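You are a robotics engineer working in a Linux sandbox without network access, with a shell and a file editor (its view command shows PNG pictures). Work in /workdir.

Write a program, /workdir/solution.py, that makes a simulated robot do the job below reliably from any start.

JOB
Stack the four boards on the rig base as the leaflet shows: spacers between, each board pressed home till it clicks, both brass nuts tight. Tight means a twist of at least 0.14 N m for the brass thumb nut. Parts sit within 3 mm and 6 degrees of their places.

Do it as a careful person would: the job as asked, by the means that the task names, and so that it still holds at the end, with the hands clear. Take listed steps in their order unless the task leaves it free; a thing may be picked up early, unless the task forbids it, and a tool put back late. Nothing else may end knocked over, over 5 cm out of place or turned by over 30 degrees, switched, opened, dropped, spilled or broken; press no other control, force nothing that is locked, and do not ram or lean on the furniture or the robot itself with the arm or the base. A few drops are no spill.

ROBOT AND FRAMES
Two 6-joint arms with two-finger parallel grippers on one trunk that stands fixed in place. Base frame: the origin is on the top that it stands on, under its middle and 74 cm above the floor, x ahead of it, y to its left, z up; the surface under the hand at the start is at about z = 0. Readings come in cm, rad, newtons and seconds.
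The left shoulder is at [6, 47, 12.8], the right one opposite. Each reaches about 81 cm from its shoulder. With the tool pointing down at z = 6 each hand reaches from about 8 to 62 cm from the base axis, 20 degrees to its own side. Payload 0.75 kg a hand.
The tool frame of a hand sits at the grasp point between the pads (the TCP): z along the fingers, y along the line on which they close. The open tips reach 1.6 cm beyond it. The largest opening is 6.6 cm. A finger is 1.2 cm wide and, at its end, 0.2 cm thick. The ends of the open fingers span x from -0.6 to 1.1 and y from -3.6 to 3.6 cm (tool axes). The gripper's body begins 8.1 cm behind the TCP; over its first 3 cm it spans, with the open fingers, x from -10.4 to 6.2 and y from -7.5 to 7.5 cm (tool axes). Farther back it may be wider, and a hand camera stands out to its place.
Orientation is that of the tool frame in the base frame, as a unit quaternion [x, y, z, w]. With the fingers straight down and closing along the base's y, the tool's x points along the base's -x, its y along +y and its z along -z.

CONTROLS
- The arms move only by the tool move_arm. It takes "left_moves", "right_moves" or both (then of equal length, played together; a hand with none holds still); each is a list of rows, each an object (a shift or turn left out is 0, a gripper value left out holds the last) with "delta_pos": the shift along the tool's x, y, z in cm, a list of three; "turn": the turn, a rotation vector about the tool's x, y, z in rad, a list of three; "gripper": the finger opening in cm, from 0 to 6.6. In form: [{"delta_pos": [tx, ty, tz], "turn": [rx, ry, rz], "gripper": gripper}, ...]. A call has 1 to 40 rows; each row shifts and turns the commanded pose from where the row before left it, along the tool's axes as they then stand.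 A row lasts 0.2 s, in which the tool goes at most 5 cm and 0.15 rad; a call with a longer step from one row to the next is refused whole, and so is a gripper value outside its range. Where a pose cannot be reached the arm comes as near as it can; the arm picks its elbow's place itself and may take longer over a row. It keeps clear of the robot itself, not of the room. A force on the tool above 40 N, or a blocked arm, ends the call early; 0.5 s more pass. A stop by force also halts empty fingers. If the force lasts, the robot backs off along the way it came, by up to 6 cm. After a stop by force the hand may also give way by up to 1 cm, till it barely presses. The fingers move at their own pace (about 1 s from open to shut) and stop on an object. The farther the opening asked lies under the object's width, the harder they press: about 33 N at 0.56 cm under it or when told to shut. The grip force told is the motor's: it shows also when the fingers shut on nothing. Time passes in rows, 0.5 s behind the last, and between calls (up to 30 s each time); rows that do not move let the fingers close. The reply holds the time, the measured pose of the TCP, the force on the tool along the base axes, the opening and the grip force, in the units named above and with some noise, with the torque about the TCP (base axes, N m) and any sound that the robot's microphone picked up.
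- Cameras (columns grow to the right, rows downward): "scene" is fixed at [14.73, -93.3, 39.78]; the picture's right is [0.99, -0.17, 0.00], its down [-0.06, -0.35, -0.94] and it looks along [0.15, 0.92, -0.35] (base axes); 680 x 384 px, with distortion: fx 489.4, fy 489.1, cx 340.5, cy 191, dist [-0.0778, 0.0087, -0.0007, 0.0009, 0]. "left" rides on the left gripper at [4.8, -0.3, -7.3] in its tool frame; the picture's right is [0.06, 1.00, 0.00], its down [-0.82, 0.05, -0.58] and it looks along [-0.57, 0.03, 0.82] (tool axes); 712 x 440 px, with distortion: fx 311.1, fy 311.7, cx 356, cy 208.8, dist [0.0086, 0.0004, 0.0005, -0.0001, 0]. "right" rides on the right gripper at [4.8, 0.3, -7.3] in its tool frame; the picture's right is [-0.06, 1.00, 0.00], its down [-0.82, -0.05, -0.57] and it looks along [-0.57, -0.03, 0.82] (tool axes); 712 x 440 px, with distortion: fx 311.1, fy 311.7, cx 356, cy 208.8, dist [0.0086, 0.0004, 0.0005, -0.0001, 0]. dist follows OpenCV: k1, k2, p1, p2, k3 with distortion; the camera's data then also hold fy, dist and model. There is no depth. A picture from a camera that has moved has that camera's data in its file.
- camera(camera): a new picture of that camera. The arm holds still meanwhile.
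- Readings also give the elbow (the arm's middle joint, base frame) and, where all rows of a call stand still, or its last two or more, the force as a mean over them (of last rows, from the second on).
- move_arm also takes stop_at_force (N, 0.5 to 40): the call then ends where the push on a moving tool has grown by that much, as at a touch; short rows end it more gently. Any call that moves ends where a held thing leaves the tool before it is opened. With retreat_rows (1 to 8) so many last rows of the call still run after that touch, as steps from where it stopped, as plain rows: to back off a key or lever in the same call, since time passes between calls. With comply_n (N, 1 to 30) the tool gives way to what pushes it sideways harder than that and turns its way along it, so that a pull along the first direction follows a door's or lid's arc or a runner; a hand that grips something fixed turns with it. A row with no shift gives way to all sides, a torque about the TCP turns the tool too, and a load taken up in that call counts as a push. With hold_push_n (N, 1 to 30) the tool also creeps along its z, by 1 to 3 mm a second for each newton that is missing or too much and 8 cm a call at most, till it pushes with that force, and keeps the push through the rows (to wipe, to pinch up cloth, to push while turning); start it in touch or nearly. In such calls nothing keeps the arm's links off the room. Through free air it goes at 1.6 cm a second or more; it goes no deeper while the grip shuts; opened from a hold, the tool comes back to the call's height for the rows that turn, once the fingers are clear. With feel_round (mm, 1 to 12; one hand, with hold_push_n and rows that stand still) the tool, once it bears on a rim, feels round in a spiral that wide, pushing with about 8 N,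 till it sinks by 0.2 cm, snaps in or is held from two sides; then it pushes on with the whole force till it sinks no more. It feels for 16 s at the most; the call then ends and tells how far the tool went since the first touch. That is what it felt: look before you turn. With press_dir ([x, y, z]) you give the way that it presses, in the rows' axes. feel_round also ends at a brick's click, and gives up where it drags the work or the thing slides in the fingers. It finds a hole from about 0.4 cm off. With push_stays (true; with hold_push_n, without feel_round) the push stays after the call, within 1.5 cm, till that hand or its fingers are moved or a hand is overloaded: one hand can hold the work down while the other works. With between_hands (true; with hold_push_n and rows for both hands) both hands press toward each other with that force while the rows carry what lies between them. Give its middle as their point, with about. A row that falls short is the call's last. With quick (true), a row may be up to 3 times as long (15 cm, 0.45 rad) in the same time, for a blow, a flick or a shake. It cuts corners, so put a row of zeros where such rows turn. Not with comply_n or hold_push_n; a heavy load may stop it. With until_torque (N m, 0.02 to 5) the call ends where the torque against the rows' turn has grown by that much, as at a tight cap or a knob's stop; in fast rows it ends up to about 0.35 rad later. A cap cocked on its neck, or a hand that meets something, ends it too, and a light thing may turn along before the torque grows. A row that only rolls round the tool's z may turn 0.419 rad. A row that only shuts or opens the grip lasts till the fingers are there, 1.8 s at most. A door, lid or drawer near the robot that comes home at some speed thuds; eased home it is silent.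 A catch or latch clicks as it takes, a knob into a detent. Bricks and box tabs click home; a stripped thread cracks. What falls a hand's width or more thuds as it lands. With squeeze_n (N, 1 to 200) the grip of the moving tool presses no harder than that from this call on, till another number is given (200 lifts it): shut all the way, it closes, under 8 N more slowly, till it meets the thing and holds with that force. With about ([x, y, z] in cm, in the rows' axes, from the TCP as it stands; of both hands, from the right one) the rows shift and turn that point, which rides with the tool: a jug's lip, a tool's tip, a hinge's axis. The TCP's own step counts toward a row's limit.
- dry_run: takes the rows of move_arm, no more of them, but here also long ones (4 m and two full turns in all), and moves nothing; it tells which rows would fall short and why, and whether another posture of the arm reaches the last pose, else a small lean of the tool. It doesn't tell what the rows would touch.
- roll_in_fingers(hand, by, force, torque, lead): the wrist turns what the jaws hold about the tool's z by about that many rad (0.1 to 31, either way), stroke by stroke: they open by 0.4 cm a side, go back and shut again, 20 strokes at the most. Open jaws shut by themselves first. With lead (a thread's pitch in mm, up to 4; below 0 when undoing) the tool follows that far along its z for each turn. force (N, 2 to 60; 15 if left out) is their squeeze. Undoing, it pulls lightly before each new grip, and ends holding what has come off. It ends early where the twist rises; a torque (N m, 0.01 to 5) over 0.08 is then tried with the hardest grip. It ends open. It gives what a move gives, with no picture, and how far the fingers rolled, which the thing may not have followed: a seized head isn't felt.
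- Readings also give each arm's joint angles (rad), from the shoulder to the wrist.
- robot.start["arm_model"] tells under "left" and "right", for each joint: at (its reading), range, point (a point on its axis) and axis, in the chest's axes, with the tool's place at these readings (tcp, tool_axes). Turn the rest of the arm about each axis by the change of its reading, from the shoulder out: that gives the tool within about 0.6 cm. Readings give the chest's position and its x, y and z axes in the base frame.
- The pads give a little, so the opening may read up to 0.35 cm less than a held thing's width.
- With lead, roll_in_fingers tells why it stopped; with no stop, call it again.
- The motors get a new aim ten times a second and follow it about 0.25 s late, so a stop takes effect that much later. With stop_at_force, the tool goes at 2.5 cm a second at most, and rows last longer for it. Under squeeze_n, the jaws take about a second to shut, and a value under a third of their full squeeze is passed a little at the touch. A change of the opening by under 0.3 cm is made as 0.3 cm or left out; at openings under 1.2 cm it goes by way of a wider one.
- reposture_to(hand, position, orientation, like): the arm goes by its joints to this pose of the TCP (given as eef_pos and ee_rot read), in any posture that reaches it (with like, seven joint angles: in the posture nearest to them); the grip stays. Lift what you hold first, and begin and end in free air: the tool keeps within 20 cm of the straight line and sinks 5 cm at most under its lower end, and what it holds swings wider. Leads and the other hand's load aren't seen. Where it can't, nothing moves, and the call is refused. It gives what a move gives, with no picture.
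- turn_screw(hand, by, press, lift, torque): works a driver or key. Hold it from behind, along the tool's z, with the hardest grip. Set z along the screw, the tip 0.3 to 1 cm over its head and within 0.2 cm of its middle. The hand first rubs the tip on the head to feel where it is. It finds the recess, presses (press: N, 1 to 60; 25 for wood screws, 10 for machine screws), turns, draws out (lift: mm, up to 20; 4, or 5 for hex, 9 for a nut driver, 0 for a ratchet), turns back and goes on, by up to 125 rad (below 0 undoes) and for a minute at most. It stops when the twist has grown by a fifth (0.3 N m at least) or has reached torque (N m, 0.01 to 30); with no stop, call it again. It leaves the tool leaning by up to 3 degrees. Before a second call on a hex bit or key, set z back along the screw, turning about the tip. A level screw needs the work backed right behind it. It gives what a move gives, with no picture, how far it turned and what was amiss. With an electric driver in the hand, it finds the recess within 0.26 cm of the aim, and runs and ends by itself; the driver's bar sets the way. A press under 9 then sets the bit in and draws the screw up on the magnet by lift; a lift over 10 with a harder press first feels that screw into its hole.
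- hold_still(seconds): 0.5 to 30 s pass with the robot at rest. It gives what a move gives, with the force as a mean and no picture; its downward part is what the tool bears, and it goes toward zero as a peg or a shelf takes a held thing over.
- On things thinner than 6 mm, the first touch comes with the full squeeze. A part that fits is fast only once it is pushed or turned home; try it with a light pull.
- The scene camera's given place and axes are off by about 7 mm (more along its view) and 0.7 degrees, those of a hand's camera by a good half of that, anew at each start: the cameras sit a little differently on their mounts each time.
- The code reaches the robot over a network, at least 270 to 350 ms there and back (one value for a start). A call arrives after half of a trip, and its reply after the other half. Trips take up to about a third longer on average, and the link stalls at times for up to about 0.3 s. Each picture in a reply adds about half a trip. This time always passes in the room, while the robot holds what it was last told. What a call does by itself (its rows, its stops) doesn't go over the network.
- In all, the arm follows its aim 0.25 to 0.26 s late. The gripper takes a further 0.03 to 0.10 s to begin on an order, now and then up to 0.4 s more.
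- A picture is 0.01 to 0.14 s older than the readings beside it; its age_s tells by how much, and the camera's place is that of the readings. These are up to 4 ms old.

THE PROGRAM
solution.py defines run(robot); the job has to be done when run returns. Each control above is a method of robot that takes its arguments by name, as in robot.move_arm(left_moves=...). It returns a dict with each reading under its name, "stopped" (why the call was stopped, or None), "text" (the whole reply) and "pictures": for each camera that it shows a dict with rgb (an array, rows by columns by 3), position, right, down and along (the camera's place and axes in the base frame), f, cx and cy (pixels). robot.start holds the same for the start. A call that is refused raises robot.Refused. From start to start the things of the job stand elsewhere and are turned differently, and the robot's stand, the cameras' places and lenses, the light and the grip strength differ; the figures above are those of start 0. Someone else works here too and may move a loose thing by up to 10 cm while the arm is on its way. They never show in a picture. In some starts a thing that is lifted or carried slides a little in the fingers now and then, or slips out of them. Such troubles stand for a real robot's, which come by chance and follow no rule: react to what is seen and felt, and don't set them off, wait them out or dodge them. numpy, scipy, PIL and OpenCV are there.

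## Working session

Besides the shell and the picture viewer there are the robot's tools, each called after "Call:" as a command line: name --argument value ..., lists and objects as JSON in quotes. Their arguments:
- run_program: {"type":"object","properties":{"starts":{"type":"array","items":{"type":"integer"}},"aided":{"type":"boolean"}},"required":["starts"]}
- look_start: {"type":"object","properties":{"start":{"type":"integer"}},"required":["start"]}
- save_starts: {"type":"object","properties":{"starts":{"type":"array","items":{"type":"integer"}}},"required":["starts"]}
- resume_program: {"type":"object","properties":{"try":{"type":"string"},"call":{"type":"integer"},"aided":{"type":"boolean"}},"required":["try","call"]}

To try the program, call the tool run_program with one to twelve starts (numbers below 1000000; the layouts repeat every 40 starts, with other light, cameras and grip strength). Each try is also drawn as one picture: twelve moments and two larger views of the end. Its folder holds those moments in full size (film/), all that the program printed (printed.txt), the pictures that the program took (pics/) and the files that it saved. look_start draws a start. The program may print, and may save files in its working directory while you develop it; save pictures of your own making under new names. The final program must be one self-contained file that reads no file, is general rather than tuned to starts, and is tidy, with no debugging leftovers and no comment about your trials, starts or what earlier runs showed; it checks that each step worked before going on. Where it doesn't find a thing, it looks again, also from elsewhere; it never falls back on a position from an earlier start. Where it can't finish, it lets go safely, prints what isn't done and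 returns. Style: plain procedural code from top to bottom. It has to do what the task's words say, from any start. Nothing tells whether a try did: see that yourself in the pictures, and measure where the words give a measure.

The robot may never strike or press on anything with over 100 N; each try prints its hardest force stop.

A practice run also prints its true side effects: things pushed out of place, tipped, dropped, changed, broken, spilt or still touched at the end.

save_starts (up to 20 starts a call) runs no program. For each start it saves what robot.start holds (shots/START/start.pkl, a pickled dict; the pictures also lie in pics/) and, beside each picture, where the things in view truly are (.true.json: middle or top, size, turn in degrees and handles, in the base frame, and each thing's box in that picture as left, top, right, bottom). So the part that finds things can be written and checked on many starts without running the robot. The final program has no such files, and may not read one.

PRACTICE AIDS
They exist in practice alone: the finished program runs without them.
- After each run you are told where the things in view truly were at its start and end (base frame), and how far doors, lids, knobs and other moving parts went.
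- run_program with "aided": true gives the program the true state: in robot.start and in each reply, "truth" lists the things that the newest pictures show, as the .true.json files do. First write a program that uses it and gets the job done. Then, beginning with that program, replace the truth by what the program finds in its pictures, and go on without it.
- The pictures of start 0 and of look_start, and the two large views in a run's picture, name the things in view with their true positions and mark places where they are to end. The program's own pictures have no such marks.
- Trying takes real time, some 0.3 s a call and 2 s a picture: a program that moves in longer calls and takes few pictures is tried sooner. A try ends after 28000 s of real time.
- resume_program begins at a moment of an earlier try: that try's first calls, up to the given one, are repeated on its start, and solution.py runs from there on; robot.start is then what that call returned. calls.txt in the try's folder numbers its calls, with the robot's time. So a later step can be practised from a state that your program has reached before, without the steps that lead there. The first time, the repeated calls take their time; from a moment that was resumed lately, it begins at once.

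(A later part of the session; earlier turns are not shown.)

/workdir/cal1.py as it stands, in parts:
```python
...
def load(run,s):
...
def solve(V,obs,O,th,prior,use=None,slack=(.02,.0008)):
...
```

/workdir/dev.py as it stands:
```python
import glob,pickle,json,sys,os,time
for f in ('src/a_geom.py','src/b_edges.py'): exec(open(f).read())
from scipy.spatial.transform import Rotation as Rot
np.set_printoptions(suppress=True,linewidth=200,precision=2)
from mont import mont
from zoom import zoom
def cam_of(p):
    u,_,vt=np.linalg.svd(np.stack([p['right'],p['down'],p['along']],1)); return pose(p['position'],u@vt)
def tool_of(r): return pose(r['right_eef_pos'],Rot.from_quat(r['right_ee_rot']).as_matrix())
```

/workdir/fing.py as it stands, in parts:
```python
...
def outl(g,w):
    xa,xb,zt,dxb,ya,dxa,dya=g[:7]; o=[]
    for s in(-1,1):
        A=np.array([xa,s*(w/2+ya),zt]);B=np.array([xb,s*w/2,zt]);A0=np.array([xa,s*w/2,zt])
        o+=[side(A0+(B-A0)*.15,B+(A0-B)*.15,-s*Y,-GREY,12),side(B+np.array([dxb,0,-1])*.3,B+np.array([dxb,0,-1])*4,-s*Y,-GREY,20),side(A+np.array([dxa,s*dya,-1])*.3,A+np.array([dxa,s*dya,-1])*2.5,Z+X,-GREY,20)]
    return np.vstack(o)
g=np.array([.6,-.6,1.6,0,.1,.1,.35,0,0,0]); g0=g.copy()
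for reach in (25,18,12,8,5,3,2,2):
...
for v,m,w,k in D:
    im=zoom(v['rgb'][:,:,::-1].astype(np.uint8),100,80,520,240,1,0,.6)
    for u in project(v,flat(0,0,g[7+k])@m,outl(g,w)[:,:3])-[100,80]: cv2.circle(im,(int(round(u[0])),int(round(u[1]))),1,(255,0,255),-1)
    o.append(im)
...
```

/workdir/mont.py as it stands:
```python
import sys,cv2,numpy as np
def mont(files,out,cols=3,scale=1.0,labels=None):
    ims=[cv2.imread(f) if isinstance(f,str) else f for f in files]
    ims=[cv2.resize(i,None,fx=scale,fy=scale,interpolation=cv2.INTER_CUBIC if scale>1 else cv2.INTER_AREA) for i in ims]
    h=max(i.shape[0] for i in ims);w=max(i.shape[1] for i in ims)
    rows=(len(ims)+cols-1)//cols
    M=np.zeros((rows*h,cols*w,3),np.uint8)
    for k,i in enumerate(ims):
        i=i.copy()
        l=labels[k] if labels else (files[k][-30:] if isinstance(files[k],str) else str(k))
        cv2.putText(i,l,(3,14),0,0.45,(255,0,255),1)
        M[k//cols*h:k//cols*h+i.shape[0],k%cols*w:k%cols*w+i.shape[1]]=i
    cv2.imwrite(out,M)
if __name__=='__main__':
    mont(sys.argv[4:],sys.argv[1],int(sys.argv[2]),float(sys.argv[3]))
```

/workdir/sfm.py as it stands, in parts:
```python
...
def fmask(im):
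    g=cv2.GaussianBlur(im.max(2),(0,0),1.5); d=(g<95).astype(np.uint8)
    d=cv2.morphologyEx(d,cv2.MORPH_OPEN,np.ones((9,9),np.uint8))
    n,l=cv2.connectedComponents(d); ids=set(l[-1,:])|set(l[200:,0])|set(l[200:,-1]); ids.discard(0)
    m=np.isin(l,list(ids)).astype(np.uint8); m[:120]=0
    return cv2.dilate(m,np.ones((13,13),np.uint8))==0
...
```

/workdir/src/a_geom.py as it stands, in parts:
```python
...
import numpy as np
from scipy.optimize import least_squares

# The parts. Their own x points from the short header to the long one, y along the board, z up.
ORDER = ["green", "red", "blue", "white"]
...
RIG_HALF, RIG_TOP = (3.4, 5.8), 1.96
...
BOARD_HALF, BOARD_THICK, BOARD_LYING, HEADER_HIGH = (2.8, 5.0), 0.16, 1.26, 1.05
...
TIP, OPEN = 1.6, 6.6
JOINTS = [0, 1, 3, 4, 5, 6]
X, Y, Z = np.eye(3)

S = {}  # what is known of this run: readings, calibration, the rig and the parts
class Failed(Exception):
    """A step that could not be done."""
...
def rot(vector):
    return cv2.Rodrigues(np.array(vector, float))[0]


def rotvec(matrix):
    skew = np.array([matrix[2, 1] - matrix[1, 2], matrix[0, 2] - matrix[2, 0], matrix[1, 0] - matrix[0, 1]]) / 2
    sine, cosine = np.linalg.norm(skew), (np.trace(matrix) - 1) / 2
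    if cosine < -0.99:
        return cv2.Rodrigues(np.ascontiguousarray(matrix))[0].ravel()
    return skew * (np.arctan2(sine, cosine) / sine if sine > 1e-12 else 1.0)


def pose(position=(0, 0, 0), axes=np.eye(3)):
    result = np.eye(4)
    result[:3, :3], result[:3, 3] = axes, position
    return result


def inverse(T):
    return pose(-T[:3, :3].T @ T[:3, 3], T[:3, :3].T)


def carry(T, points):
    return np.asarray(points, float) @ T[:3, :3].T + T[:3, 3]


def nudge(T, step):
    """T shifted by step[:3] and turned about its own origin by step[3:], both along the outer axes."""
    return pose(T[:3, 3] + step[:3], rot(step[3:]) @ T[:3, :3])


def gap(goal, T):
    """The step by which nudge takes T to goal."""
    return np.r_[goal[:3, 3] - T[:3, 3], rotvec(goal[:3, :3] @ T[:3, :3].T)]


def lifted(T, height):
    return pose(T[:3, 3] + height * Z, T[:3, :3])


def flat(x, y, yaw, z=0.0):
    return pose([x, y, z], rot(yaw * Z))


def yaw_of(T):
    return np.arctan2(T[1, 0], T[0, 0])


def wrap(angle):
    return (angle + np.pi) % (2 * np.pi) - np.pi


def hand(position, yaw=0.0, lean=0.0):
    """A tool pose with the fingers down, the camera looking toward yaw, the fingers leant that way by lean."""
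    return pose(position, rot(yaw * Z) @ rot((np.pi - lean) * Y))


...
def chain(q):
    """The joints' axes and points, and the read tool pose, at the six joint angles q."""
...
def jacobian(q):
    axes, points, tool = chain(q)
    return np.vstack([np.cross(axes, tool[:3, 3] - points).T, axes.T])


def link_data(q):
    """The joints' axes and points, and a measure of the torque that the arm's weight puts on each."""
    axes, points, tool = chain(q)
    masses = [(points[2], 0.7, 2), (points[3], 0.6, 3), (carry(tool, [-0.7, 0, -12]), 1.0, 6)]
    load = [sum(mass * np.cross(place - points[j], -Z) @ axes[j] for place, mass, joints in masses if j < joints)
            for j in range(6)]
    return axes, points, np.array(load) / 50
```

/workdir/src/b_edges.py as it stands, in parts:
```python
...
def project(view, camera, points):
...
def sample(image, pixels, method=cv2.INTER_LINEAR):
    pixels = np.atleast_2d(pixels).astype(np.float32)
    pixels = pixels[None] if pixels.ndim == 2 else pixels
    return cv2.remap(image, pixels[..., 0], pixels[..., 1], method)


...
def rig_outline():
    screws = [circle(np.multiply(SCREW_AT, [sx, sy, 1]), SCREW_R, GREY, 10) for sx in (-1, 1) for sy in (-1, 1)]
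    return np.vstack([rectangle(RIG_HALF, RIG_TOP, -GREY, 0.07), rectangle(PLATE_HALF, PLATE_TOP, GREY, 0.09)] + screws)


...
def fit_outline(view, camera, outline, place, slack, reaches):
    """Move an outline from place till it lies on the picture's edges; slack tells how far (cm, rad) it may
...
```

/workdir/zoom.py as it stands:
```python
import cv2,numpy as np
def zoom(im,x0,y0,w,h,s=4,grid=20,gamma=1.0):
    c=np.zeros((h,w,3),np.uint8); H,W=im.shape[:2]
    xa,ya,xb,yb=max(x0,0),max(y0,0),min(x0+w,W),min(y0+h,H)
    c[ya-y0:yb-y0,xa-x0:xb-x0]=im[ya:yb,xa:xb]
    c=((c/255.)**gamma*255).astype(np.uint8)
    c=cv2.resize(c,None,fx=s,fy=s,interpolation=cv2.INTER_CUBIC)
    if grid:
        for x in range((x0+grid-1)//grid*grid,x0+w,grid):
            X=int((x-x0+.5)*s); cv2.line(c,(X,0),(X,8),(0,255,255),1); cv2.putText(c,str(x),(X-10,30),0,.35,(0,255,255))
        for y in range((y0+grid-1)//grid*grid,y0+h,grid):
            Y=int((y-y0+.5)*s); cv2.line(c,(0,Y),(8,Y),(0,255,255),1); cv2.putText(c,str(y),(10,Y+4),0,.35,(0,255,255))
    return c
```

```bash
cd /workdir; cat > tmp/t1.py <<'E'
exec(open('cal1.py').read().split("if __name__")[0])
for s in (0,1,5):
    th,O,obs=pickle.load(open(f'tmp/cal{s}.pkl','rb'))
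    print(s,'off',np.degrees(th[:6]),'mount',th[6:9],np.degrees(th[9:12]),'sag',np.degrees(th[12:18]),'bl',np.degrees(th[18:24]))
    L=pickle.load(open(f'runs/006_start{s}/log.pkl','rb'))
    Ms=[inverse(tool_of(r))@cam_of(c['pictures']['right']) for t,r,c in L]
    st=pickle.load(open(f'shots/{s}/start.pkl','rb')); M0=inverse(tool_of(st))@cam_of(st['pictures']['right'])
    G=np.array([gap(m,M0) for m in Ms]); print(G.mean(0)*[10,10,10,1e3,1e3,1e3],G.std(0)*[10,10,10,1e3,1e3,1e3]); print(M0.round(4).tolist())
print(L[0][2].keys(), {k:v for k,v in L[0][2]['pictures']['right'].items() if k!='rgb'}, L[0][2]['text'])
print(L[0][1]['text'])
print(st['arm_model']['right']); print([k for k in st])
E
python3 tmp/t1.py
cat > tmp/t2.py <<'E'
exec(open('dev.py').read())
from sfm import fmask
ims=[]
for s in range(40):
    if s==15: continue
    st=pickle.load(open(f'shots/{s}/start.pkl','rb')); im=st['pictures']['right']['rgb']; m=fmask(im)
    o=im[:,:,::-1].copy(); e=cv2.Canny(m.astype(np.uint8)*255,50,100)>0; o[cv2.dilate(e.astype(np.uint8),np.ones((3,3)))>0]=(255,0,255); ims.append(o)
mont(ims,'tmp/m1.png',7,.33)
E
python3 tmp/t2.py
```

```text
0 off [ 0.1  -0.06 -0.29 -0.5   1.83 -1.94] mount [-0.52 -0.51  0.4 ] [ 0.22 -0.62 -0.02] sag [-0.   -0.01  0.01  2.27  0.67  0.  ] bl [-0.   -0.   -0.   -0.01  0.02  0.  ]
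[ 0.8   0.53 -0.16 -0.5   0.09 -0.  ] [0.68 0.39 0.2  0.91 0.81 0.84]
[[-0.0604, -0.8166, -0.574, 4.7225], [0.9982, -0.049, -0.0353, 0.1844], [0.0007, -0.5751, 0.8181, -7.3458], [0.0, 0.0, 0.0, 1.0]]
1 off [-0.01  0.03 -0.38 -0.11  0.71 -2.58] mount [-0.41  0.31 -0.05] [ 0.32  0.18 -0.16] sag [ 0.    0.1   0.27  0.99  0.1  -0.  ] bl [ 0.    0.   -0.   -0.04  0.03 -0.  ]
[-0.04  0.6  -0.06 -0.94  0.51  0.61] [0.6  0.47 0.27 1.04 0.85 0.89]
[[-0.0605, -0.8166, -0.574, 4.8234], [0.9982, -0.0491, -0.0353, 0.1909], [0.0007, -0.575, 0.8181, -7.355], [0.0, 0.0, 0.0, 1.0]]
5 off [-1.05 -0.54  0.14  3.22 -0.64  1.37] mount [-0.19 -0.05 -0.26] [0.21 0.19 0.08] sag [ 0.    0.11 -0.21  2.33  1.6   0.  ] bl [ 0.   -0.    0.   -0.03 -0.01  0.  ]
[ 0.58  0.61 -0.15  0.3  -1.44  0.82] [0.45 0.5  0.18 0.81 0.87 0.74]
[[-0.0585, -0.8176, -0.5728, 4.7632], [0.9983, -0.0484, -0.0329, 0.1963], [-0.0008, -0.5738, 0.819, -7.3364], [0.0, 0.0, 0.0, 1.0]]
dict_keys(['stopped', 'text', 'taken', 'truth', 'pictures']) {'position': array([ 34.61, -21.41,  30.2 ]), 'right': array([ 0.05,  1.  , -0.04]), 'down': array([ 0.99, -0.05,  0.1 ]), 'along': array([ 0.1 , -0.04, -0.99]), 'f': 311.1, 'cx': 356.0, 'cy': 208.8, 'fy': 311.7, 'dist': array([ 0.01,  0.  ,  0.  , -0.  ,  0.  ]), 'model': 'radial', 'age_s': 0.046} taken
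clock: 205.7
left_eef_pos: [30.11, 40.05, 25.98]
left_ee_rot: [0.0, 1.0, 0.003, 0.004]
left_wrist_force: [-0.3, -0.7, -0.4]
left_mean force: [-0.12, 0.08, 0.01]
left_ft_torque: [-0.01, -0.04, 0.02]
left_opening: 6.6
left_gripper_force: 0.0
left_joint angles: [0.286, -0.358, 0.0, 1.829, -0.007, 1.663, 0.284]
left_elbow: [1.29, 48.39, 42.99]
right_eef_pos: [35.17, -21.69, 21.45]
right_ee_rot: [0.0, 0.967, -0.003, -0.255]
right_wrist_force: [9.4, 7.7, 2.7]
right_mean force: [10.6, 6.96, 2.61]
right_ft_torque: [-0.07, 0.05, 0.11]
right_opening: 6.6
right_gripper_force: 0.1
right_joint angles: [0.578, 0.377, 0.0, 1.182, 0.295, 2.011, 0.644]
right_elbow: [19.89, -37.89, 38.51]
right joints allow a turn about the tool's z of: [2.269, -3.665]
chest position: [-0.0, 0.0, 12.8]
chest axes: [[1.0, 0.0, 0.0], [0.0, 1.0, 0.0], [0.0, 0.0, 1.0]]
{'at': [0.5229, -0.13718, 0.0, 1.40726, -0.00087, 1.88967, 0.5215], 'range': [[-3.05433, 3.05433], [-1.81514, 1.22173], [0.0, 0.0], [0.03491, 3.10669], [-3.05433, 3.05433], [-1.8326, 2.19911], [-3.05433, 3.05433]], 'point': [[6.0, -47.0, -4.8], [6.0, -47.0, 0.0], [6.0, -47.0, 0.0], [7.56, -46.1, 30.54], [24.11, -36.56, 36.46], [32.38, -31.79, 39.42], [32.22, -31.9, 28.95]], 'axis': [[0.0, 0.0, 1.0], [-0.4994, 0.8664, 0.0], [0.0, 0.0, 0.0], [-0.4994, 0.8664, 0.0], [0.8275, 0.4769, 0.2962], [-0.4991, 0.8665, -0.0008], [-0.0153, -0.0097, -0.9998]], 'slides': [False, False, False, False, False, False, False], 'tcp': [32.08, -31.99, 19.45], 'tool_axes': [[-0.9999, -0.0003, 0.0145], [-0.0005, 1.0, -0.0097], [-0.0145, -0.0097, -0.9998]]}
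['stopped', 'text', 'clock', 'left_eef_pos', 'left_ee_rot', 'left_wrist_force', 'left_ft_torque', 'left_opening', 'left_gripper_force', 'left_joint angles', 'left_elbow', 'right_eef_pos', 'right_ee_rot', 'right_wrist_force', 'right_ft_torque', 'right_opening', 'right_gripper_force', 'right_joint angles', 'right_elbow', 'chest position', 'chest axes', 'pictures', 'arm_model']
```

View /workdir/tmp/m1.png

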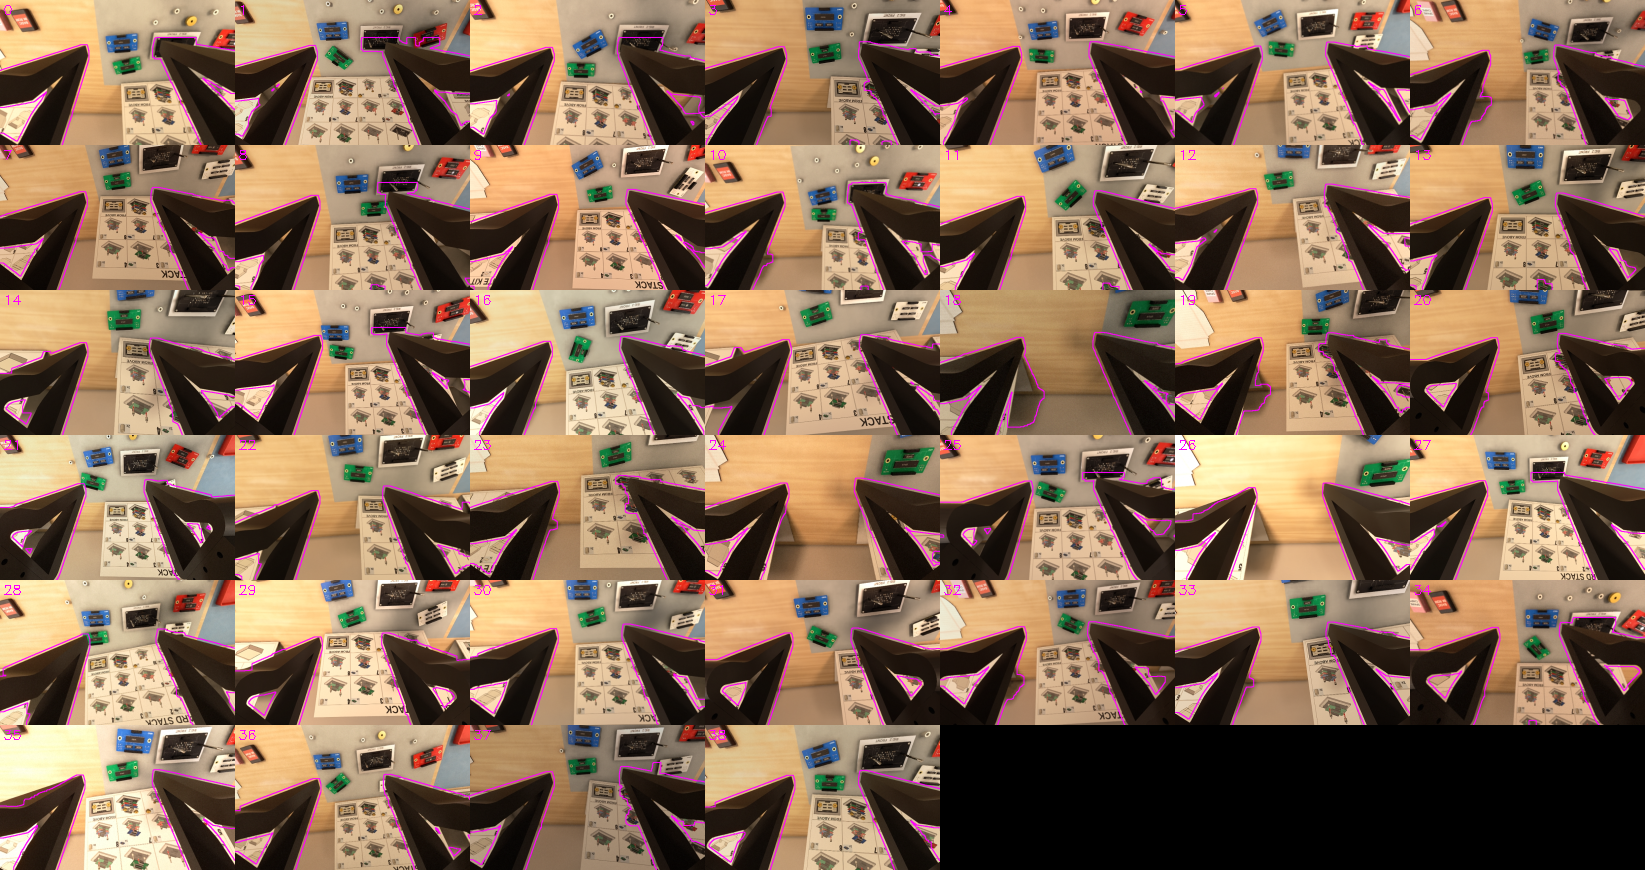

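```bash
cd /workdir; cat > tmp/t3.py <<'E'
src=open('fing.py').read()
src=src.replace("xa,xb,zt,dxb,ya,dxa,dya=g[:7]; o=[]","xa,xb,zt,dxb,ya,dxa,dya=g[:7]; dyb=g[10]; o=[]").replace("np.array([dxb,0,-1])","np.array([dxb,s*dyb,-1])").replace("g=np.array([.6,-.6,1.6,0,.1,.1,.35,0,0,0])","g=np.array([.92,-.09,1.55,-.15,.15,.19,.48,0,0,0,.05])")
src=src.replace("100,80,520,240,1,0,.6","0,0,712,440,1,0,.6").replace("-[100,80]","").replace("2,1.5)","2,1)")
exec(src)
E
python3 tmp/t3.py
```

```text
[1.14, 1.14, 1.14, 1.14]
[0.917, -0.088, 1.526, -0.411, 0.162, 0.187, 0.48, 0.003, 0.001, 0.003, 0.127] 0.2808886285830565
```

View /workdir/tmp/m1.png

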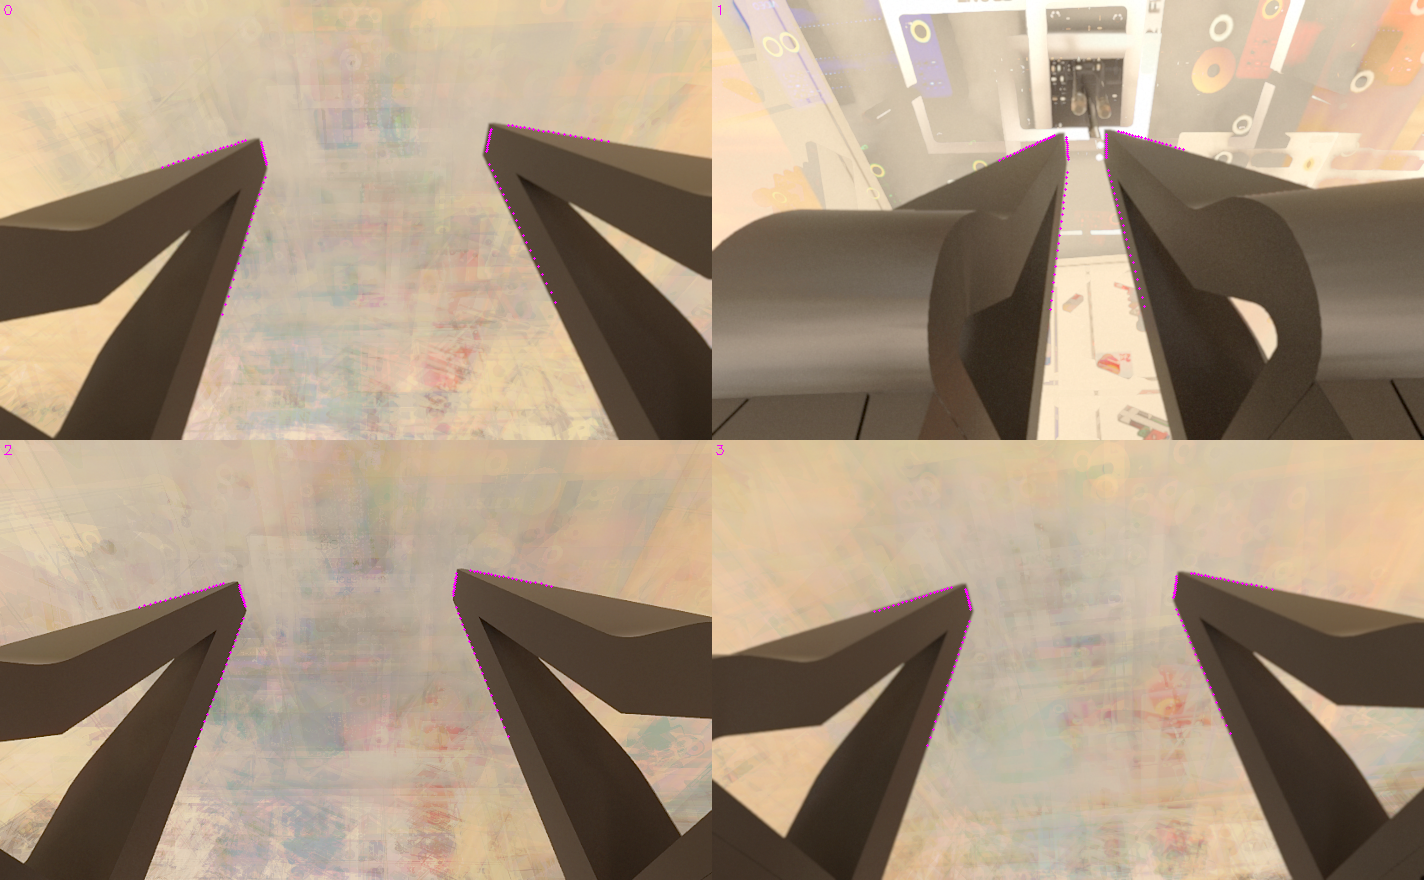

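```bash
cd /workdir; cat > tmp/t4.py <<'E'
exec(open('dev.py').read())
sh=np.array([6,-47,12.8])
for s in range(40):
    if s==15: continue
    T={}
    for f in glob.glob(f'shots/{s}/pics/*.true.json'):
        for t in json.load(open(f))['things']: T[(t['name'],tuple(t['centre']))]=t
    out=[]
    for (n,c),t in T.items():
        r=np.hypot(c[0]-6,c[1]+47)
        if r>57 and ('rig board' in n or 'nylon' in n or 'brass' in n):
            if 'board' in n:
                best=None
                for lean in np.radians(np.arange(0,70)):
                    for sg in(1,-1):
                        yaw=np.radians(t['yaw']+90)+sg*np.pi/2
                        for off in (0,):
                            H=hand([c[0],c[1],2.2],yaw,lean); w=carry(H,[0,0,-20])
                            if np.linalg.norm(w-sh)<59.8 and best is None: best=np.degrees(lean)
                out.append(f"{n.split()[0]} {c[:2]} r={r:.0f} yaw={t['yaw']+90:.0f} lean={best}")
            else: out.append(f"{n.split()[0]} {c[:2]} r={r:.0f}")
    st=pickle.load(open(f'shots/{s}/start.pkl','rb'))
    if out: print(s,st['arm_model']['right']['point'][1],st['chest position'],out)
E
python3 tmp/t4.py
```

```text
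1 [6.0, -47.0, 0.0] [0.01, 0.0, 12.79] ['white (44.2, -2.5) r=59 yaw=-9 lean=0.0']
4 [6.0, -47.0, 0.0] [0.0, 0.0, 12.8] ['nylon (38.0, 0.5) r=57']
5 [6.0, -47.0, 0.0] [-0.0, 0.0, 12.8] ['white (43.6, -1.6) r=59 yaw=-1 lean=0.0']
7 [6.0, -47.0, 0.0] [0.0, 0.01, 12.81] ['white (36.7, 3.8) r=59 yaw=2 lean=2.0']
13 [6.0, -47.0, 0.0] [0.0, -0.01, 12.79] ['nylon (36.4, 3.0) r=59']
14 [6.0, -47.0, 0.0] [0.01, 0.0, 12.81] ['nylon (38.1, 6.1) r=62']
19 [6.0, -47.0, 0.0] [0.03, -0.01, 12.81] ['red (32.9, 4.9) r=58 yaw=4 lean=0.0', 'white (41.1, 4.6) r=62 yaw=1 lean=12.000000000000002']
20 [6.0, -47.0, 0.0] [0.02, 0.0, 12.8] ['white (44.5, -0.8) r=60 yaw=19 lean=7.0']
22 [6.0, -47.0, 0.0] [-0.0, -0.0, 12.81] ['nylon (34.3, 3.4) r=58']
23 [6.0, -47.0, 0.0] [0.01, -0.0, 12.8] ['white (43.0, -3.2) r=57 yaw=18 lean=0.0']
25 [6.0, -47.0, 0.0] [-0.0, 0.0, 12.8] ['nylon (39.0, -0.4) r=57', 'red (32.3, 8.5) r=61 yaw=-7 lean=8.0', 'white (43.5, 7.8) r=66 yaw=6 lean=29.000000000000004']
26 [6.0, -47.0, 0.0] [0.01, 0.0, 12.79] ['white (44.4, -3.6) r=58 yaw=28 lean=0.0']
27 [6.0, -47.0, 0.0] [-0.0, -0.0, 12.79] ['red (34.2, 4.9) r=59 yaw=4 lean=1.0', 'white (42.0, 5.5) r=64 yaw=-4 lean=16.0']
32 [6.0, -47.0, 0.0] [-0.02, -0.0, 12.8] ['white (40.9, 1.3) r=60 yaw=21 lean=3.0000000000000004']
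33 [6.0, -47.0, 0.0] [0.02, 0.0, 12.8] ['white (41.4, -0.5) r=58 yaw=-2 lean=0.0']
34 [6.0, -47.0, 0.0] [0.01, 0.01, 12.8] ['white (38.1, 0.5) r=57 yaw=6 lean=0.0']
```

```bash
cd /workdir; cat > src/c_move.py <<'E'


# ---------------------------------------------------------------- moving

def correction(links, numbers):
    """The pose that takes a read tool pose to the true one: each joint has an offset and sags under its load."""
    T = np.eye(4)
    for axis, point, angle in zip(links[0], links[1], numbers[:6] + numbers[12:] * links[2]):
        turn = rot(axis * angle)
        T = T @ pose(point - turn @ point, turn)
    return T


def read_pose(reply, arm):
    return pose(reply[arm + "_eef_pos"], Rotation.from_quat(reply[arm + "_ee_rot"]).as_matrix())


def note(reply):
    S["reply"], S["opening"], S["read"] = reply, reply["right_opening"], read_pose(reply, "right")
    S["q"] = np.array(reply["right_joint angles"])[JOINTS]
    S["links"] = link_data(S["q"])
    return reply


def tool():
    return correction(S["links"], S["numbers"]) @ S["read"]


def polar(T):
    """Bearing and distance from the shoulder, height, and the hand's yaw as the wrist can reach it."""
    dx, dy = T[:2, 3] - S["shoulder"][:2]
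    bearing = np.arctan2(dy, dx)
    return np.array([bearing, np.hypot(dx, dy), T[2, 3], bearing + wrap(np.arctan2(-T[0, 1], T[1, 1]) - bearing)])


def joints_for(goal):
    """The joint readings at which the tool truly stands at goal, or None if it is out of reach."""
    bearing, _, _, yaw = polar(goal)
    q, limits = np.array([bearing, 0.3, 1.4, 0, 1.6, bearing - yaw]), np.array(S["arm"]["range"])[JOINTS]
    for _ in range(25):
        miss = gap(goal, correction(link_data(q), S["numbers"]) @ chain(q)[2])
        if np.abs(miss).max() < 1e-3:
            return q if (q > limits[:, 0] + 0.08).all() and (q < limits[:, 1] - 0.08).all() and q[2] > 0.3 else None
        step = np.linalg.lstsq(jacobian(q), miss, rcond=None)[0]
        q = q + step / max(1, 2 * np.abs(step).max())
    return None


def within_reach(goal):
    """The goal, leant outward about the fingertips as little as it takes to reach it."""
    bearing = polar(goal)[0]
    for lean in np.arange(0, 0.9, 0.08):
        leant = nudge(goal, np.r_[0, 0, 0, lean * np.sin(bearing), -lean * np.cos(bearing), 0])
        if joints_for(leant) is not None:
            return leant
    raise Failed("a place is out of reach")


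def sweep(start, end, pace):
    """Poses from start to end, round the shoulder, at most pace cm apart and eased in and out."""
    a, b = polar(start), polar(end)
    upright = rot(-a[3] * Z) @ start[:3, :3]
    tilt = rotvec(rot(-b[3] * Z) @ end[:3, :3] @ upright.T)
    length = np.linalg.norm((b - a)[:3] * [max(a[1], b[1]), 1, 1])
    count = int(1.3 * max(length / pace, (abs(b[3] - a[3]) + np.linalg.norm(tilt)) / 0.14)) + 1
    poses = []
    for t in np.arange(1, count + 1) / count:
        t -= 0.28 * np.sin(2 * np.pi * t) / (2 * np.pi)
        bearing, distance, height, yaw = a + t * (b - a)
        place = S["shoulder"][:2] + distance * np.array([np.cos(bearing), np.sin(bearing)])
        poses.append(pose([*place, height], rot(yaw * Z) @ rot(t * tilt) @ upright))
    return poses


def rows_along(poses):
    steps = [inverse(a) @ b for a, b in zip(poses, poses[1:])]
    return [{"delta_pos": step[:3, 3].tolist(), "turn": rotvec(step[:3, :3]).tolist()} for step in steps]


def travel(robot, goals, pace=4.0, opening=None):
    """Go through these true poses, to within a centimetre or so."""
    path, q = [S["read"]], S["q"]
    for goal in goals:
        before, q = q, joints_for(goal)
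        if q is None:
            raise Failed("a place is out of reach")
        S["trail"] = np.clip(S["trail"] + q - before, -FRICTION, FRICTION)
        path += sweep(path[-1], inverse(correction(link_data(q), S["numbers"])) @ goal, pace)
    rows = rows_along(path) + [{}]
    if opening is not None:
        rows[0]["gripper"] = opening
    for first in range(0, len(rows), 40):
        if note(robot.move_arm(right_moves=rows[first:first + 40]))["stopped"]:
            return False
    return True


def fly(robot, goal, opening=None):
    """Go to a true pose by way of a height at which the hand and its load clear the rods."""
    here = tool()
    way = [within_reach(lifted(T, SAFE - T[2, 3])) for T in (here, goal) if T[2, 3] < SAFE - 0.5]
    if not travel(robot, way + [goal], opening=opening):
        raise Failed("the arm was stopped on its way")


def creep(robot, goal, pace=1.5, **options):
    """A short, straight move to a true pose, with allowance for the friction in each joint that turns about."""
    here, before, slopes = tool(), S["q"], jacobian(S["q"])
    turn = here[:3, :3] @ S["read"][:3, :3].T
    step = (gap(goal, here).reshape(2, 3) @ turn).ravel()
    change = np.linalg.solve(slopes, step)
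    trail = np.where(np.abs(change) > 0.0006, np.sign(change) * FRICTION, S["trail"])
    step = step + slopes @ (trail - S["trail"])
    count = int(max(np.linalg.norm(step[:3]) / pace, np.linalg.norm(step[3:]) / 0.08)) + 1
    rows = rows_along([nudge(S["read"], step * k / count) for k in range(count + 1)])
    reply = note(robot.move_arm(right_moves=rows + [{}], **options))
    S["trail"] = np.clip(trail + change - (S["q"] - before), -FRICTION, FRICTION)
    moved = (S["q"] - before) * np.sign(change) > 0.002
    S["trail"][moved] = trail[moved]
    return reply


def set_fingers(robot, opening, **options):
    return note(robot.move_arm(right_moves=[{"gripper": opening}], **options))


def park_left_arm(robot):
    here = read_pose(robot.start, "left")
    if here[1, 3] > 30:
        return
    high = lifted(here, max(0, 28 - here[2, 3]))
    aside = gap(hand([30, 42, high[2, 3]]), high)
    path = [nudge(here, gap(high, here) * t) for t in np.linspace(0, 1, 8)]
    path += [nudge(high, aside * t) for t in np.linspace(0, 1, 30)]
    note(robot.move_arm(left_moves=rows_along(path)))


# ---------------------------------------------------------------- looking

def true_camera(view, numbers):
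    return correction(view["links"], numbers) @ view["given"] @ inverse(S["mount"]) @ nudge(S["mount"], numbers[6:12])


def clear_of_fingers(view, margin):
    clear = np.zeros(view["rgb"].shape[:2], np.uint8)
    clear[4:-4, 4:-4] = 1
    for s in (-1, 1):
        corners = project(view, nudge(S["mount"], S["numbers"][6:12]), (FINGER + view["opening"] / 2 * Y) * [1, s, 1])
        hull = cv2.convexHull(np.vstack([corners, [view["cx"] + s * 1500, 1500]]).astype(np.int32))
        cv2.fillConvexPoly(clear, hull, 0)
        cv2.polylines(clear, [hull], True, 0, 2 * margin)
    return clear


def look(robot):
    view = dict(robot.camera(camera="right")["pictures"]["right"])
    u, _, vt = np.linalg.svd(np.stack([view["right"], view["down"], view["along"]], 1))
    view.update(rgb=view["rgb"].astype(np.float32), given=pose(view["position"], u @ vt), links=S["links"],
                opening=S["opening"])
    if not S["calibrated"]:
        S["mounts"].append(inverse(S["read"]) @ view["given"])
        S["mount"] = nudge(S["mounts"][0], np.median([gap(mount, S["mounts"][0]) for mount in S["mounts"]], 0))
    view["camera"] = true_camera(view, S["numbers"])
    view["tool"] = correction(S["links"], S["numbers"]) @ view["given"] @ inverse(S["mount"])
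    view["clear"] = clear_of_fingers(view, 5 if S["calibrated"] else 22)
    return view


def top_view(view, height, scale, centre=None, half=30.0):
    """The picture as seen from straight above on the plane at this height, with scale px to the cm.
    Gives it (rows along x, columns along y), where it is valid, and the x and y of its first pixel."""
    camera = view["camera"]
    centre = camera[:2, 3] + 0.35 * half * camera[:2, 2] if centre is None else np.array(centre[:2])
    steps = np.arange(-half, half, 1 / scale)
    grid = np.stack(np.meshgrid(centre[0] + steps, centre[1] + steps, [height], indexing="ij"), -1)[:, :, 0]
    pixels, rays = project(view, camera, grid), grid - camera[:3, 3]
    steep = -rays[..., 2] > 0.62 * np.linalg.norm(rays, axis=-1)
    valid = (sample(view["clear"], pixels, cv2.INTER_NEAREST) > 0) & steep & (rays @ camera[:3, 2] > 1)
    return sample(view["rgb"], pixels), valid, centre - half


def peaks(score, count, spacing):
    tops = np.argwhere((score >= cv2.dilate(score, np.ones((spacing, spacing)))) & (score > 0))
    return tops[np.argsort(-score[tuple(tops.T)])[:count]]


def box_filter(image, half, yaw, scale):
    """The mean of the image over a rectangle of this half size (cm) and yaw, about each pixel."""
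    n = int(np.hypot(*half) * scale) + 1
    x, y = np.mgrid[-n:n + 1, -n:n + 1] / scale
    along, across = x * np.cos(yaw) + y * np.sin(yaw), y * np.cos(yaw) - x * np.sin(yaw)
    kernel = ((np.abs(along) <= half[0]) & (np.abs(across) <= half[1])).astype(np.float32)
    return cv2.filter2D(image, -1, kernel / kernel.sum(), borderType=cv2.BORDER_CONSTANT)


def seek_rectangle(image, valid, corner, scale, half, rim, count):
    """The likeliest places (x, y, yaw) of a rectangle in which the image is higher than in a rim round it."""
    both, wide = np.dstack([image * valid, valid]).astype(np.float32), np.add(half, rim)
    share, yaws, scores = np.prod(half) / np.prod(wide), np.radians(np.arange(-90, 90, 10)), []
    for yaw in yaws:
        inner = box_filter(both, half, yaw, scale)
        outer = (box_filter(both, wide, yaw, scale) - share * inner) / (1 - share)
        contrast = inner[..., 0] / (inner[..., 1] + 0.02) - outer[..., 0] / (outer[..., 1] + 0.02)
        scores.append(contrast * np.clip(2 * np.minimum(inner[..., 1], outer[..., 1]) - 0.7, 0, 1))
    best = np.max(scores, 0).astype(np.float32)
    return [(*(corner + top / scale), yaws[np.argmax([s[tuple(top)] for s in scores])])
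            for top in peaks(best, count, int(4 * scale) + 1)]


# ---------------------------------------------------------------- the rig and the calibration

def looking_at(place, height, yaw, lean=0.0, ahead=0.38):
    """The hand pose at this height whose camera sees the place at an angle ahead of the fingers' direction."""
    T = hand([0, 0, height], yaw, lean)
    eye, ray = carry(T, [4.8, 0, -7.3]), T[:3, :3] @ [-np.sin(ahead), 0, np.cos(ahead)]
    T[:2, 3] = (place - eye - ray * (place[2] - eye[2]) / ray[2])[:2]
    return T


def find_rig(view):
    """The black board in its pale frame, without help from the calibration."""
    image, valid, corner = top_view(view, RIG_TOP, 4)
    fits = [fit_outline(view, view["camera"], rig_outline(), flat(x, y, yaw + turn), [1, 1, 1.5, 0.05, 0.05, 0.1],
                        (10, 7, 5, 3, 2, 2))
            for x, y, yaw in seek_rectangle(-image.max(2), valid, corner, 4, RIG_HALF, 1.0, 3) for turn in (-0.06, 0.06)]
    return max((fit for fit in fits if fit[1] > 0.6 and fit[2] > 90), key=lambda fit: fit[2], default=None)


def add_sighting(view, fit, kind):
    """Keep a fit for the calibration. The rig stands in one place; of a board only height and tilt are known."""
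    arm = np.eye(6)
    arm[:3, 3:] = -np.cross(np.eye(3), fit[0][:3, 3] - view["camera"][:3, 3])
    spread = np.linalg.inv(fit[3].T @ fit[3] + 1e-3 * np.eye(6)) + arm @ np.diag([0.02 ** 2] * 3 + [0.0008 ** 2] * 3) @ arm.T
    if kind == "board":
        spread += np.diag([100, 100, 0, 0, 0, 1.0])
    S["sightings"].append(dict(links=view["links"], given=view["given"], seen=inverse(view["camera"]) @ fit[0], kind=kind,
                               weight=np.linalg.cholesky(np.linalg.inv(spread)).T))


def fit_calibration():
    def misses(unknowns):
        rows = [unknowns[:18] / NUMBER_SPREAD]
        for sighting in S["sightings"]:
            seen = true_camera(sighting, unknowns[:18]) @ sighting["seen"]
            known = flat(*unknowns[18:]) if sighting["kind"] == "rig" else flat(*seen[:2, 3], yaw_of(seen), BOARD_LYING)
            rows.append(sighting["weight"] @ gap(seen, known))
        return np.concatenate(rows)

    start = np.r_[S["numbers"], S["rig"][:2, 3], yaw_of(S["rig"])]
    best = least_squares(misses, start, loss="soft_l1", x_scale=np.r_[NUMBER_SPREAD, 0.3, 0.3, 0.02], max_nfev=15).x
    S["numbers"], S["rig"] = best[:18], flat(*best[18:])


def calibrate(robot):
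    """Find the rig, then look at it from all sides and fit the joints' offsets and the camera's place."""
    for x, y in [(33, -20), (33, -8), (33, -32), (42, -20), (24, -20), (42, -8), (42, -32), (24, -8), (24, -32), (33, 4)]:
        fly(robot, within_reach(looking_at(np.array([x, y, 0.0]), 24, 0, ahead=0.3)), OPEN)
        view = look(robot)
        fit = find_rig(view)
        if fit:
            break
    else:
        raise Failed("the rig base was not found")
    S["rig"] = flat(*fit[0][:2, 3], yaw_of(fit[0]))
    add_sighting(view, fit, "rig")
    fit_calibration()
    for height, yaw, lean in [(15, 0, 0), (14, 0.1, 0.45), (14, -0.8, 0.2), (14, -1.6, 0.4), (14, -1.6, -0.2), (14, 0, -0.4),
                              (14, 0.8, 0), (14, 1.6, 0.5), (14, 1.6, -0.1), (14, 2.6, 0), (14, 1.6, -0.5), (26, 0.8, -0.1)]:
        goal = looking_at(carry(S["rig"], RIG_TOP * Z), height, yaw, lean)
        if joints_for(goal) is None:
            continue
        fly(robot, goal)
        view = look(robot)
        fit = fit_outline(view, view["camera"], rig_outline(), S["rig"], [0.7, 0.7, 0.7, 0.04, 0.04, 0.05], (12, 8, 5, 3, 2, 2))
        fit = fit if fit[1] > 0.6 and fit[2] > 60 else find_rig(view)
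        if fit:
            fit = (nudge(fit[0], np.r_[0, 0, 0, 0, 0, np.pi]), *fit[1:]) if fit[0][:3, 0] @ S["rig"][:3, 0] < 0 else fit
            add_sighting(view, fit, "rig")
            fit_calibration()
    if len(S["sightings"]) < 6:
        raise Failed("the rig base was not seen well enough")
    S["calibrated"] = True


def begin(robot):
    start = robot.start
    S.clear()
    S.update(arm=start["arm_model"]["right"], chest=pose(np.round(start["chest position"], 1), np.array(start["chest axes"]).T),
             numbers=np.zeros(18), trail=np.zeros(6), mounts=[], sightings=[], calibrated=False, parts=[])
    S["shoulder"] = carry(S["chest"], S["arm"]["point"][1])
    note(start)
E
python3 - <<'E'
import re
p='/workdir/src/a_geom.py'; s=open(p).read()
s=s.replace("from scipy.optimize import least_squares\n","from scipy.optimize import least_squares\nfrom scipy.spatial.transform import Rotation\n")
s=s.replace("""JOINTS = [0, 1, 3, 4, 5, 6]
""","""FINGER = np.array([[0.92, 0, 1.53], [0.92, 0.16, 1.53], [-0.09, 0, 1.53], [2.23, 3.52, -5.5], [-2.9, 0.7, -5.5]])  # its hull
SAFE = 14.0  # at this height the hand and its load clear the rods
JOINTS = [0, 1, 3, 4, 5, 6]
FRICTION = np.array([5, 10, 8, 2, 3, 5]) / 1000  # how far each joint trails its command, in rad
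# How large the calibration's numbers may be: joint offsets, the camera's shift and turn on its mount, joint sag.
NUMBER_SPREAD = np.r_[1e-6, 0.012, 0.012, [0.035] * 3, [0.4] * 3, [0.008] * 3, 1e-6, 0.005, 0.005, 0.04, 0.03, 1e-6]
""")
open(p,'w').write(s)
E
cat > dev.py <<'E'
import glob,pickle,json,sys,os,time
for f in sorted(glob.glob('/workdir/src/*.py')): exec(open(f).read())
from scipy.spatial.transform import Rotation as Rot
np.set_printoptions(suppress=True,linewidth=200,precision=2)
from mont import mont
from zoom import zoom
def cam_of(p):
    u,_,vt=np.linalg.svd(np.stack([p['right'],p['down'],p['along']],1)); return pose(p['position'],u@vt)
def tool_of(r): return pose(r['right_eef_pos'],Rot.from_quat(r['right_ee_rot']).as_matrix())
def bgr(a): return np.clip(a[:,:,::-1],0,255).astype(np.uint8).copy()
def loadlog(d):
    L=[]
    with open(d+'/log.pkl','rb') as f:
        while True:
            try: L.append(pickle.load(f))
            except EOFError: break
    return L
E
cat > devhook.py <<'E'

# ---- development hooks (never part of the final file)
import pickle, time, traceback, copy
np.set_printoptions(suppress=True, linewidth=200, precision=2)
class Spy:
    def __init__(self, robot):
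        self._r = robot; self.start = robot.start; self.Refused = robot.Refused; self.n = 0; self.truth = robot.start.get('truth')
    def __getattr__(self, name):
        def call(**k):
            r = getattr(self._r, name)(**k)
            if name != 'dry_run': self.n += 1
            if isinstance(r, dict):
                if r.get('truth'): self.truth = r['truth']
                dump('call', self.n, name, k, {a: b for a, b in r.items() if a != 'pictures'})
            return r
        return call
def dump(*a):
    with open('log.pkl', 'ab') as f: pickle.dump(a, f)
_look = look
def look(robot):
    v = _look(robot); w = dict(v); w['rgb'] = cv2.imencode('.png', v['rgb'].astype(np.uint8))[1]; w.pop('clear')
    dump('view', robot.n, w, S.get('tag'), {k: v for k, v in S.items() if k not in ('reply', 'sightings')}); return v
def snap(robot):
    dump('state', robot.n, {k: v for k, v in S.items() if k != 'reply'})
E
cat > mk.sh <<'E'
#!/bin/bash
# mk.sh exp.py : build solution.py = src + dev hooks + experiment
cat /workdir/src/*.py /workdir/devhook.py $1 > /workdir/solution.py; python3 -c "import ast;ast.parse(open('/workdir/solution.py').read())"
E
chmod +x mk.sh; mkdir -p exp
cat > exp/e1.py <<'E'
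def run(robot):
    robot=Spy(robot); begin(robot); park_left_arm(robot); t0=time.time()
    S['tag']='cal'; calibrate(robot); snap(robot)
    print(len(S['sightings']),np.degrees(S['numbers'][:6]),S['numbers'][6:9],np.degrees(S['numbers'][9:12]),np.degrees(S['numbers'][12:]),S['rig'][:2,3],time.time()-t0)
    S['tag']='survey'
    for x,y in [(42,-34),(34,-34),(26,-36),(18,-36),(11,-30),(11,-8),(18,-8),(26,-8),(34,-8),(42,-8)]:
        fly(robot,within_reach(looking_at(np.array([x,y,1.5]),24,0,ahead=.17))); look(robot)
    S['tag']='creep'
    for i in range(2):
        note(robot.hold_still(seconds=.5)); 
        if i==0: look(robot)
    try: print(robot.dry_run(right_moves=[{'delta_pos':[-30,0,0]}]))
    except Exception as e: print(e)
    snap(robot)
E
./mk.sh exp/e1.py
```

```text
(no output)
```

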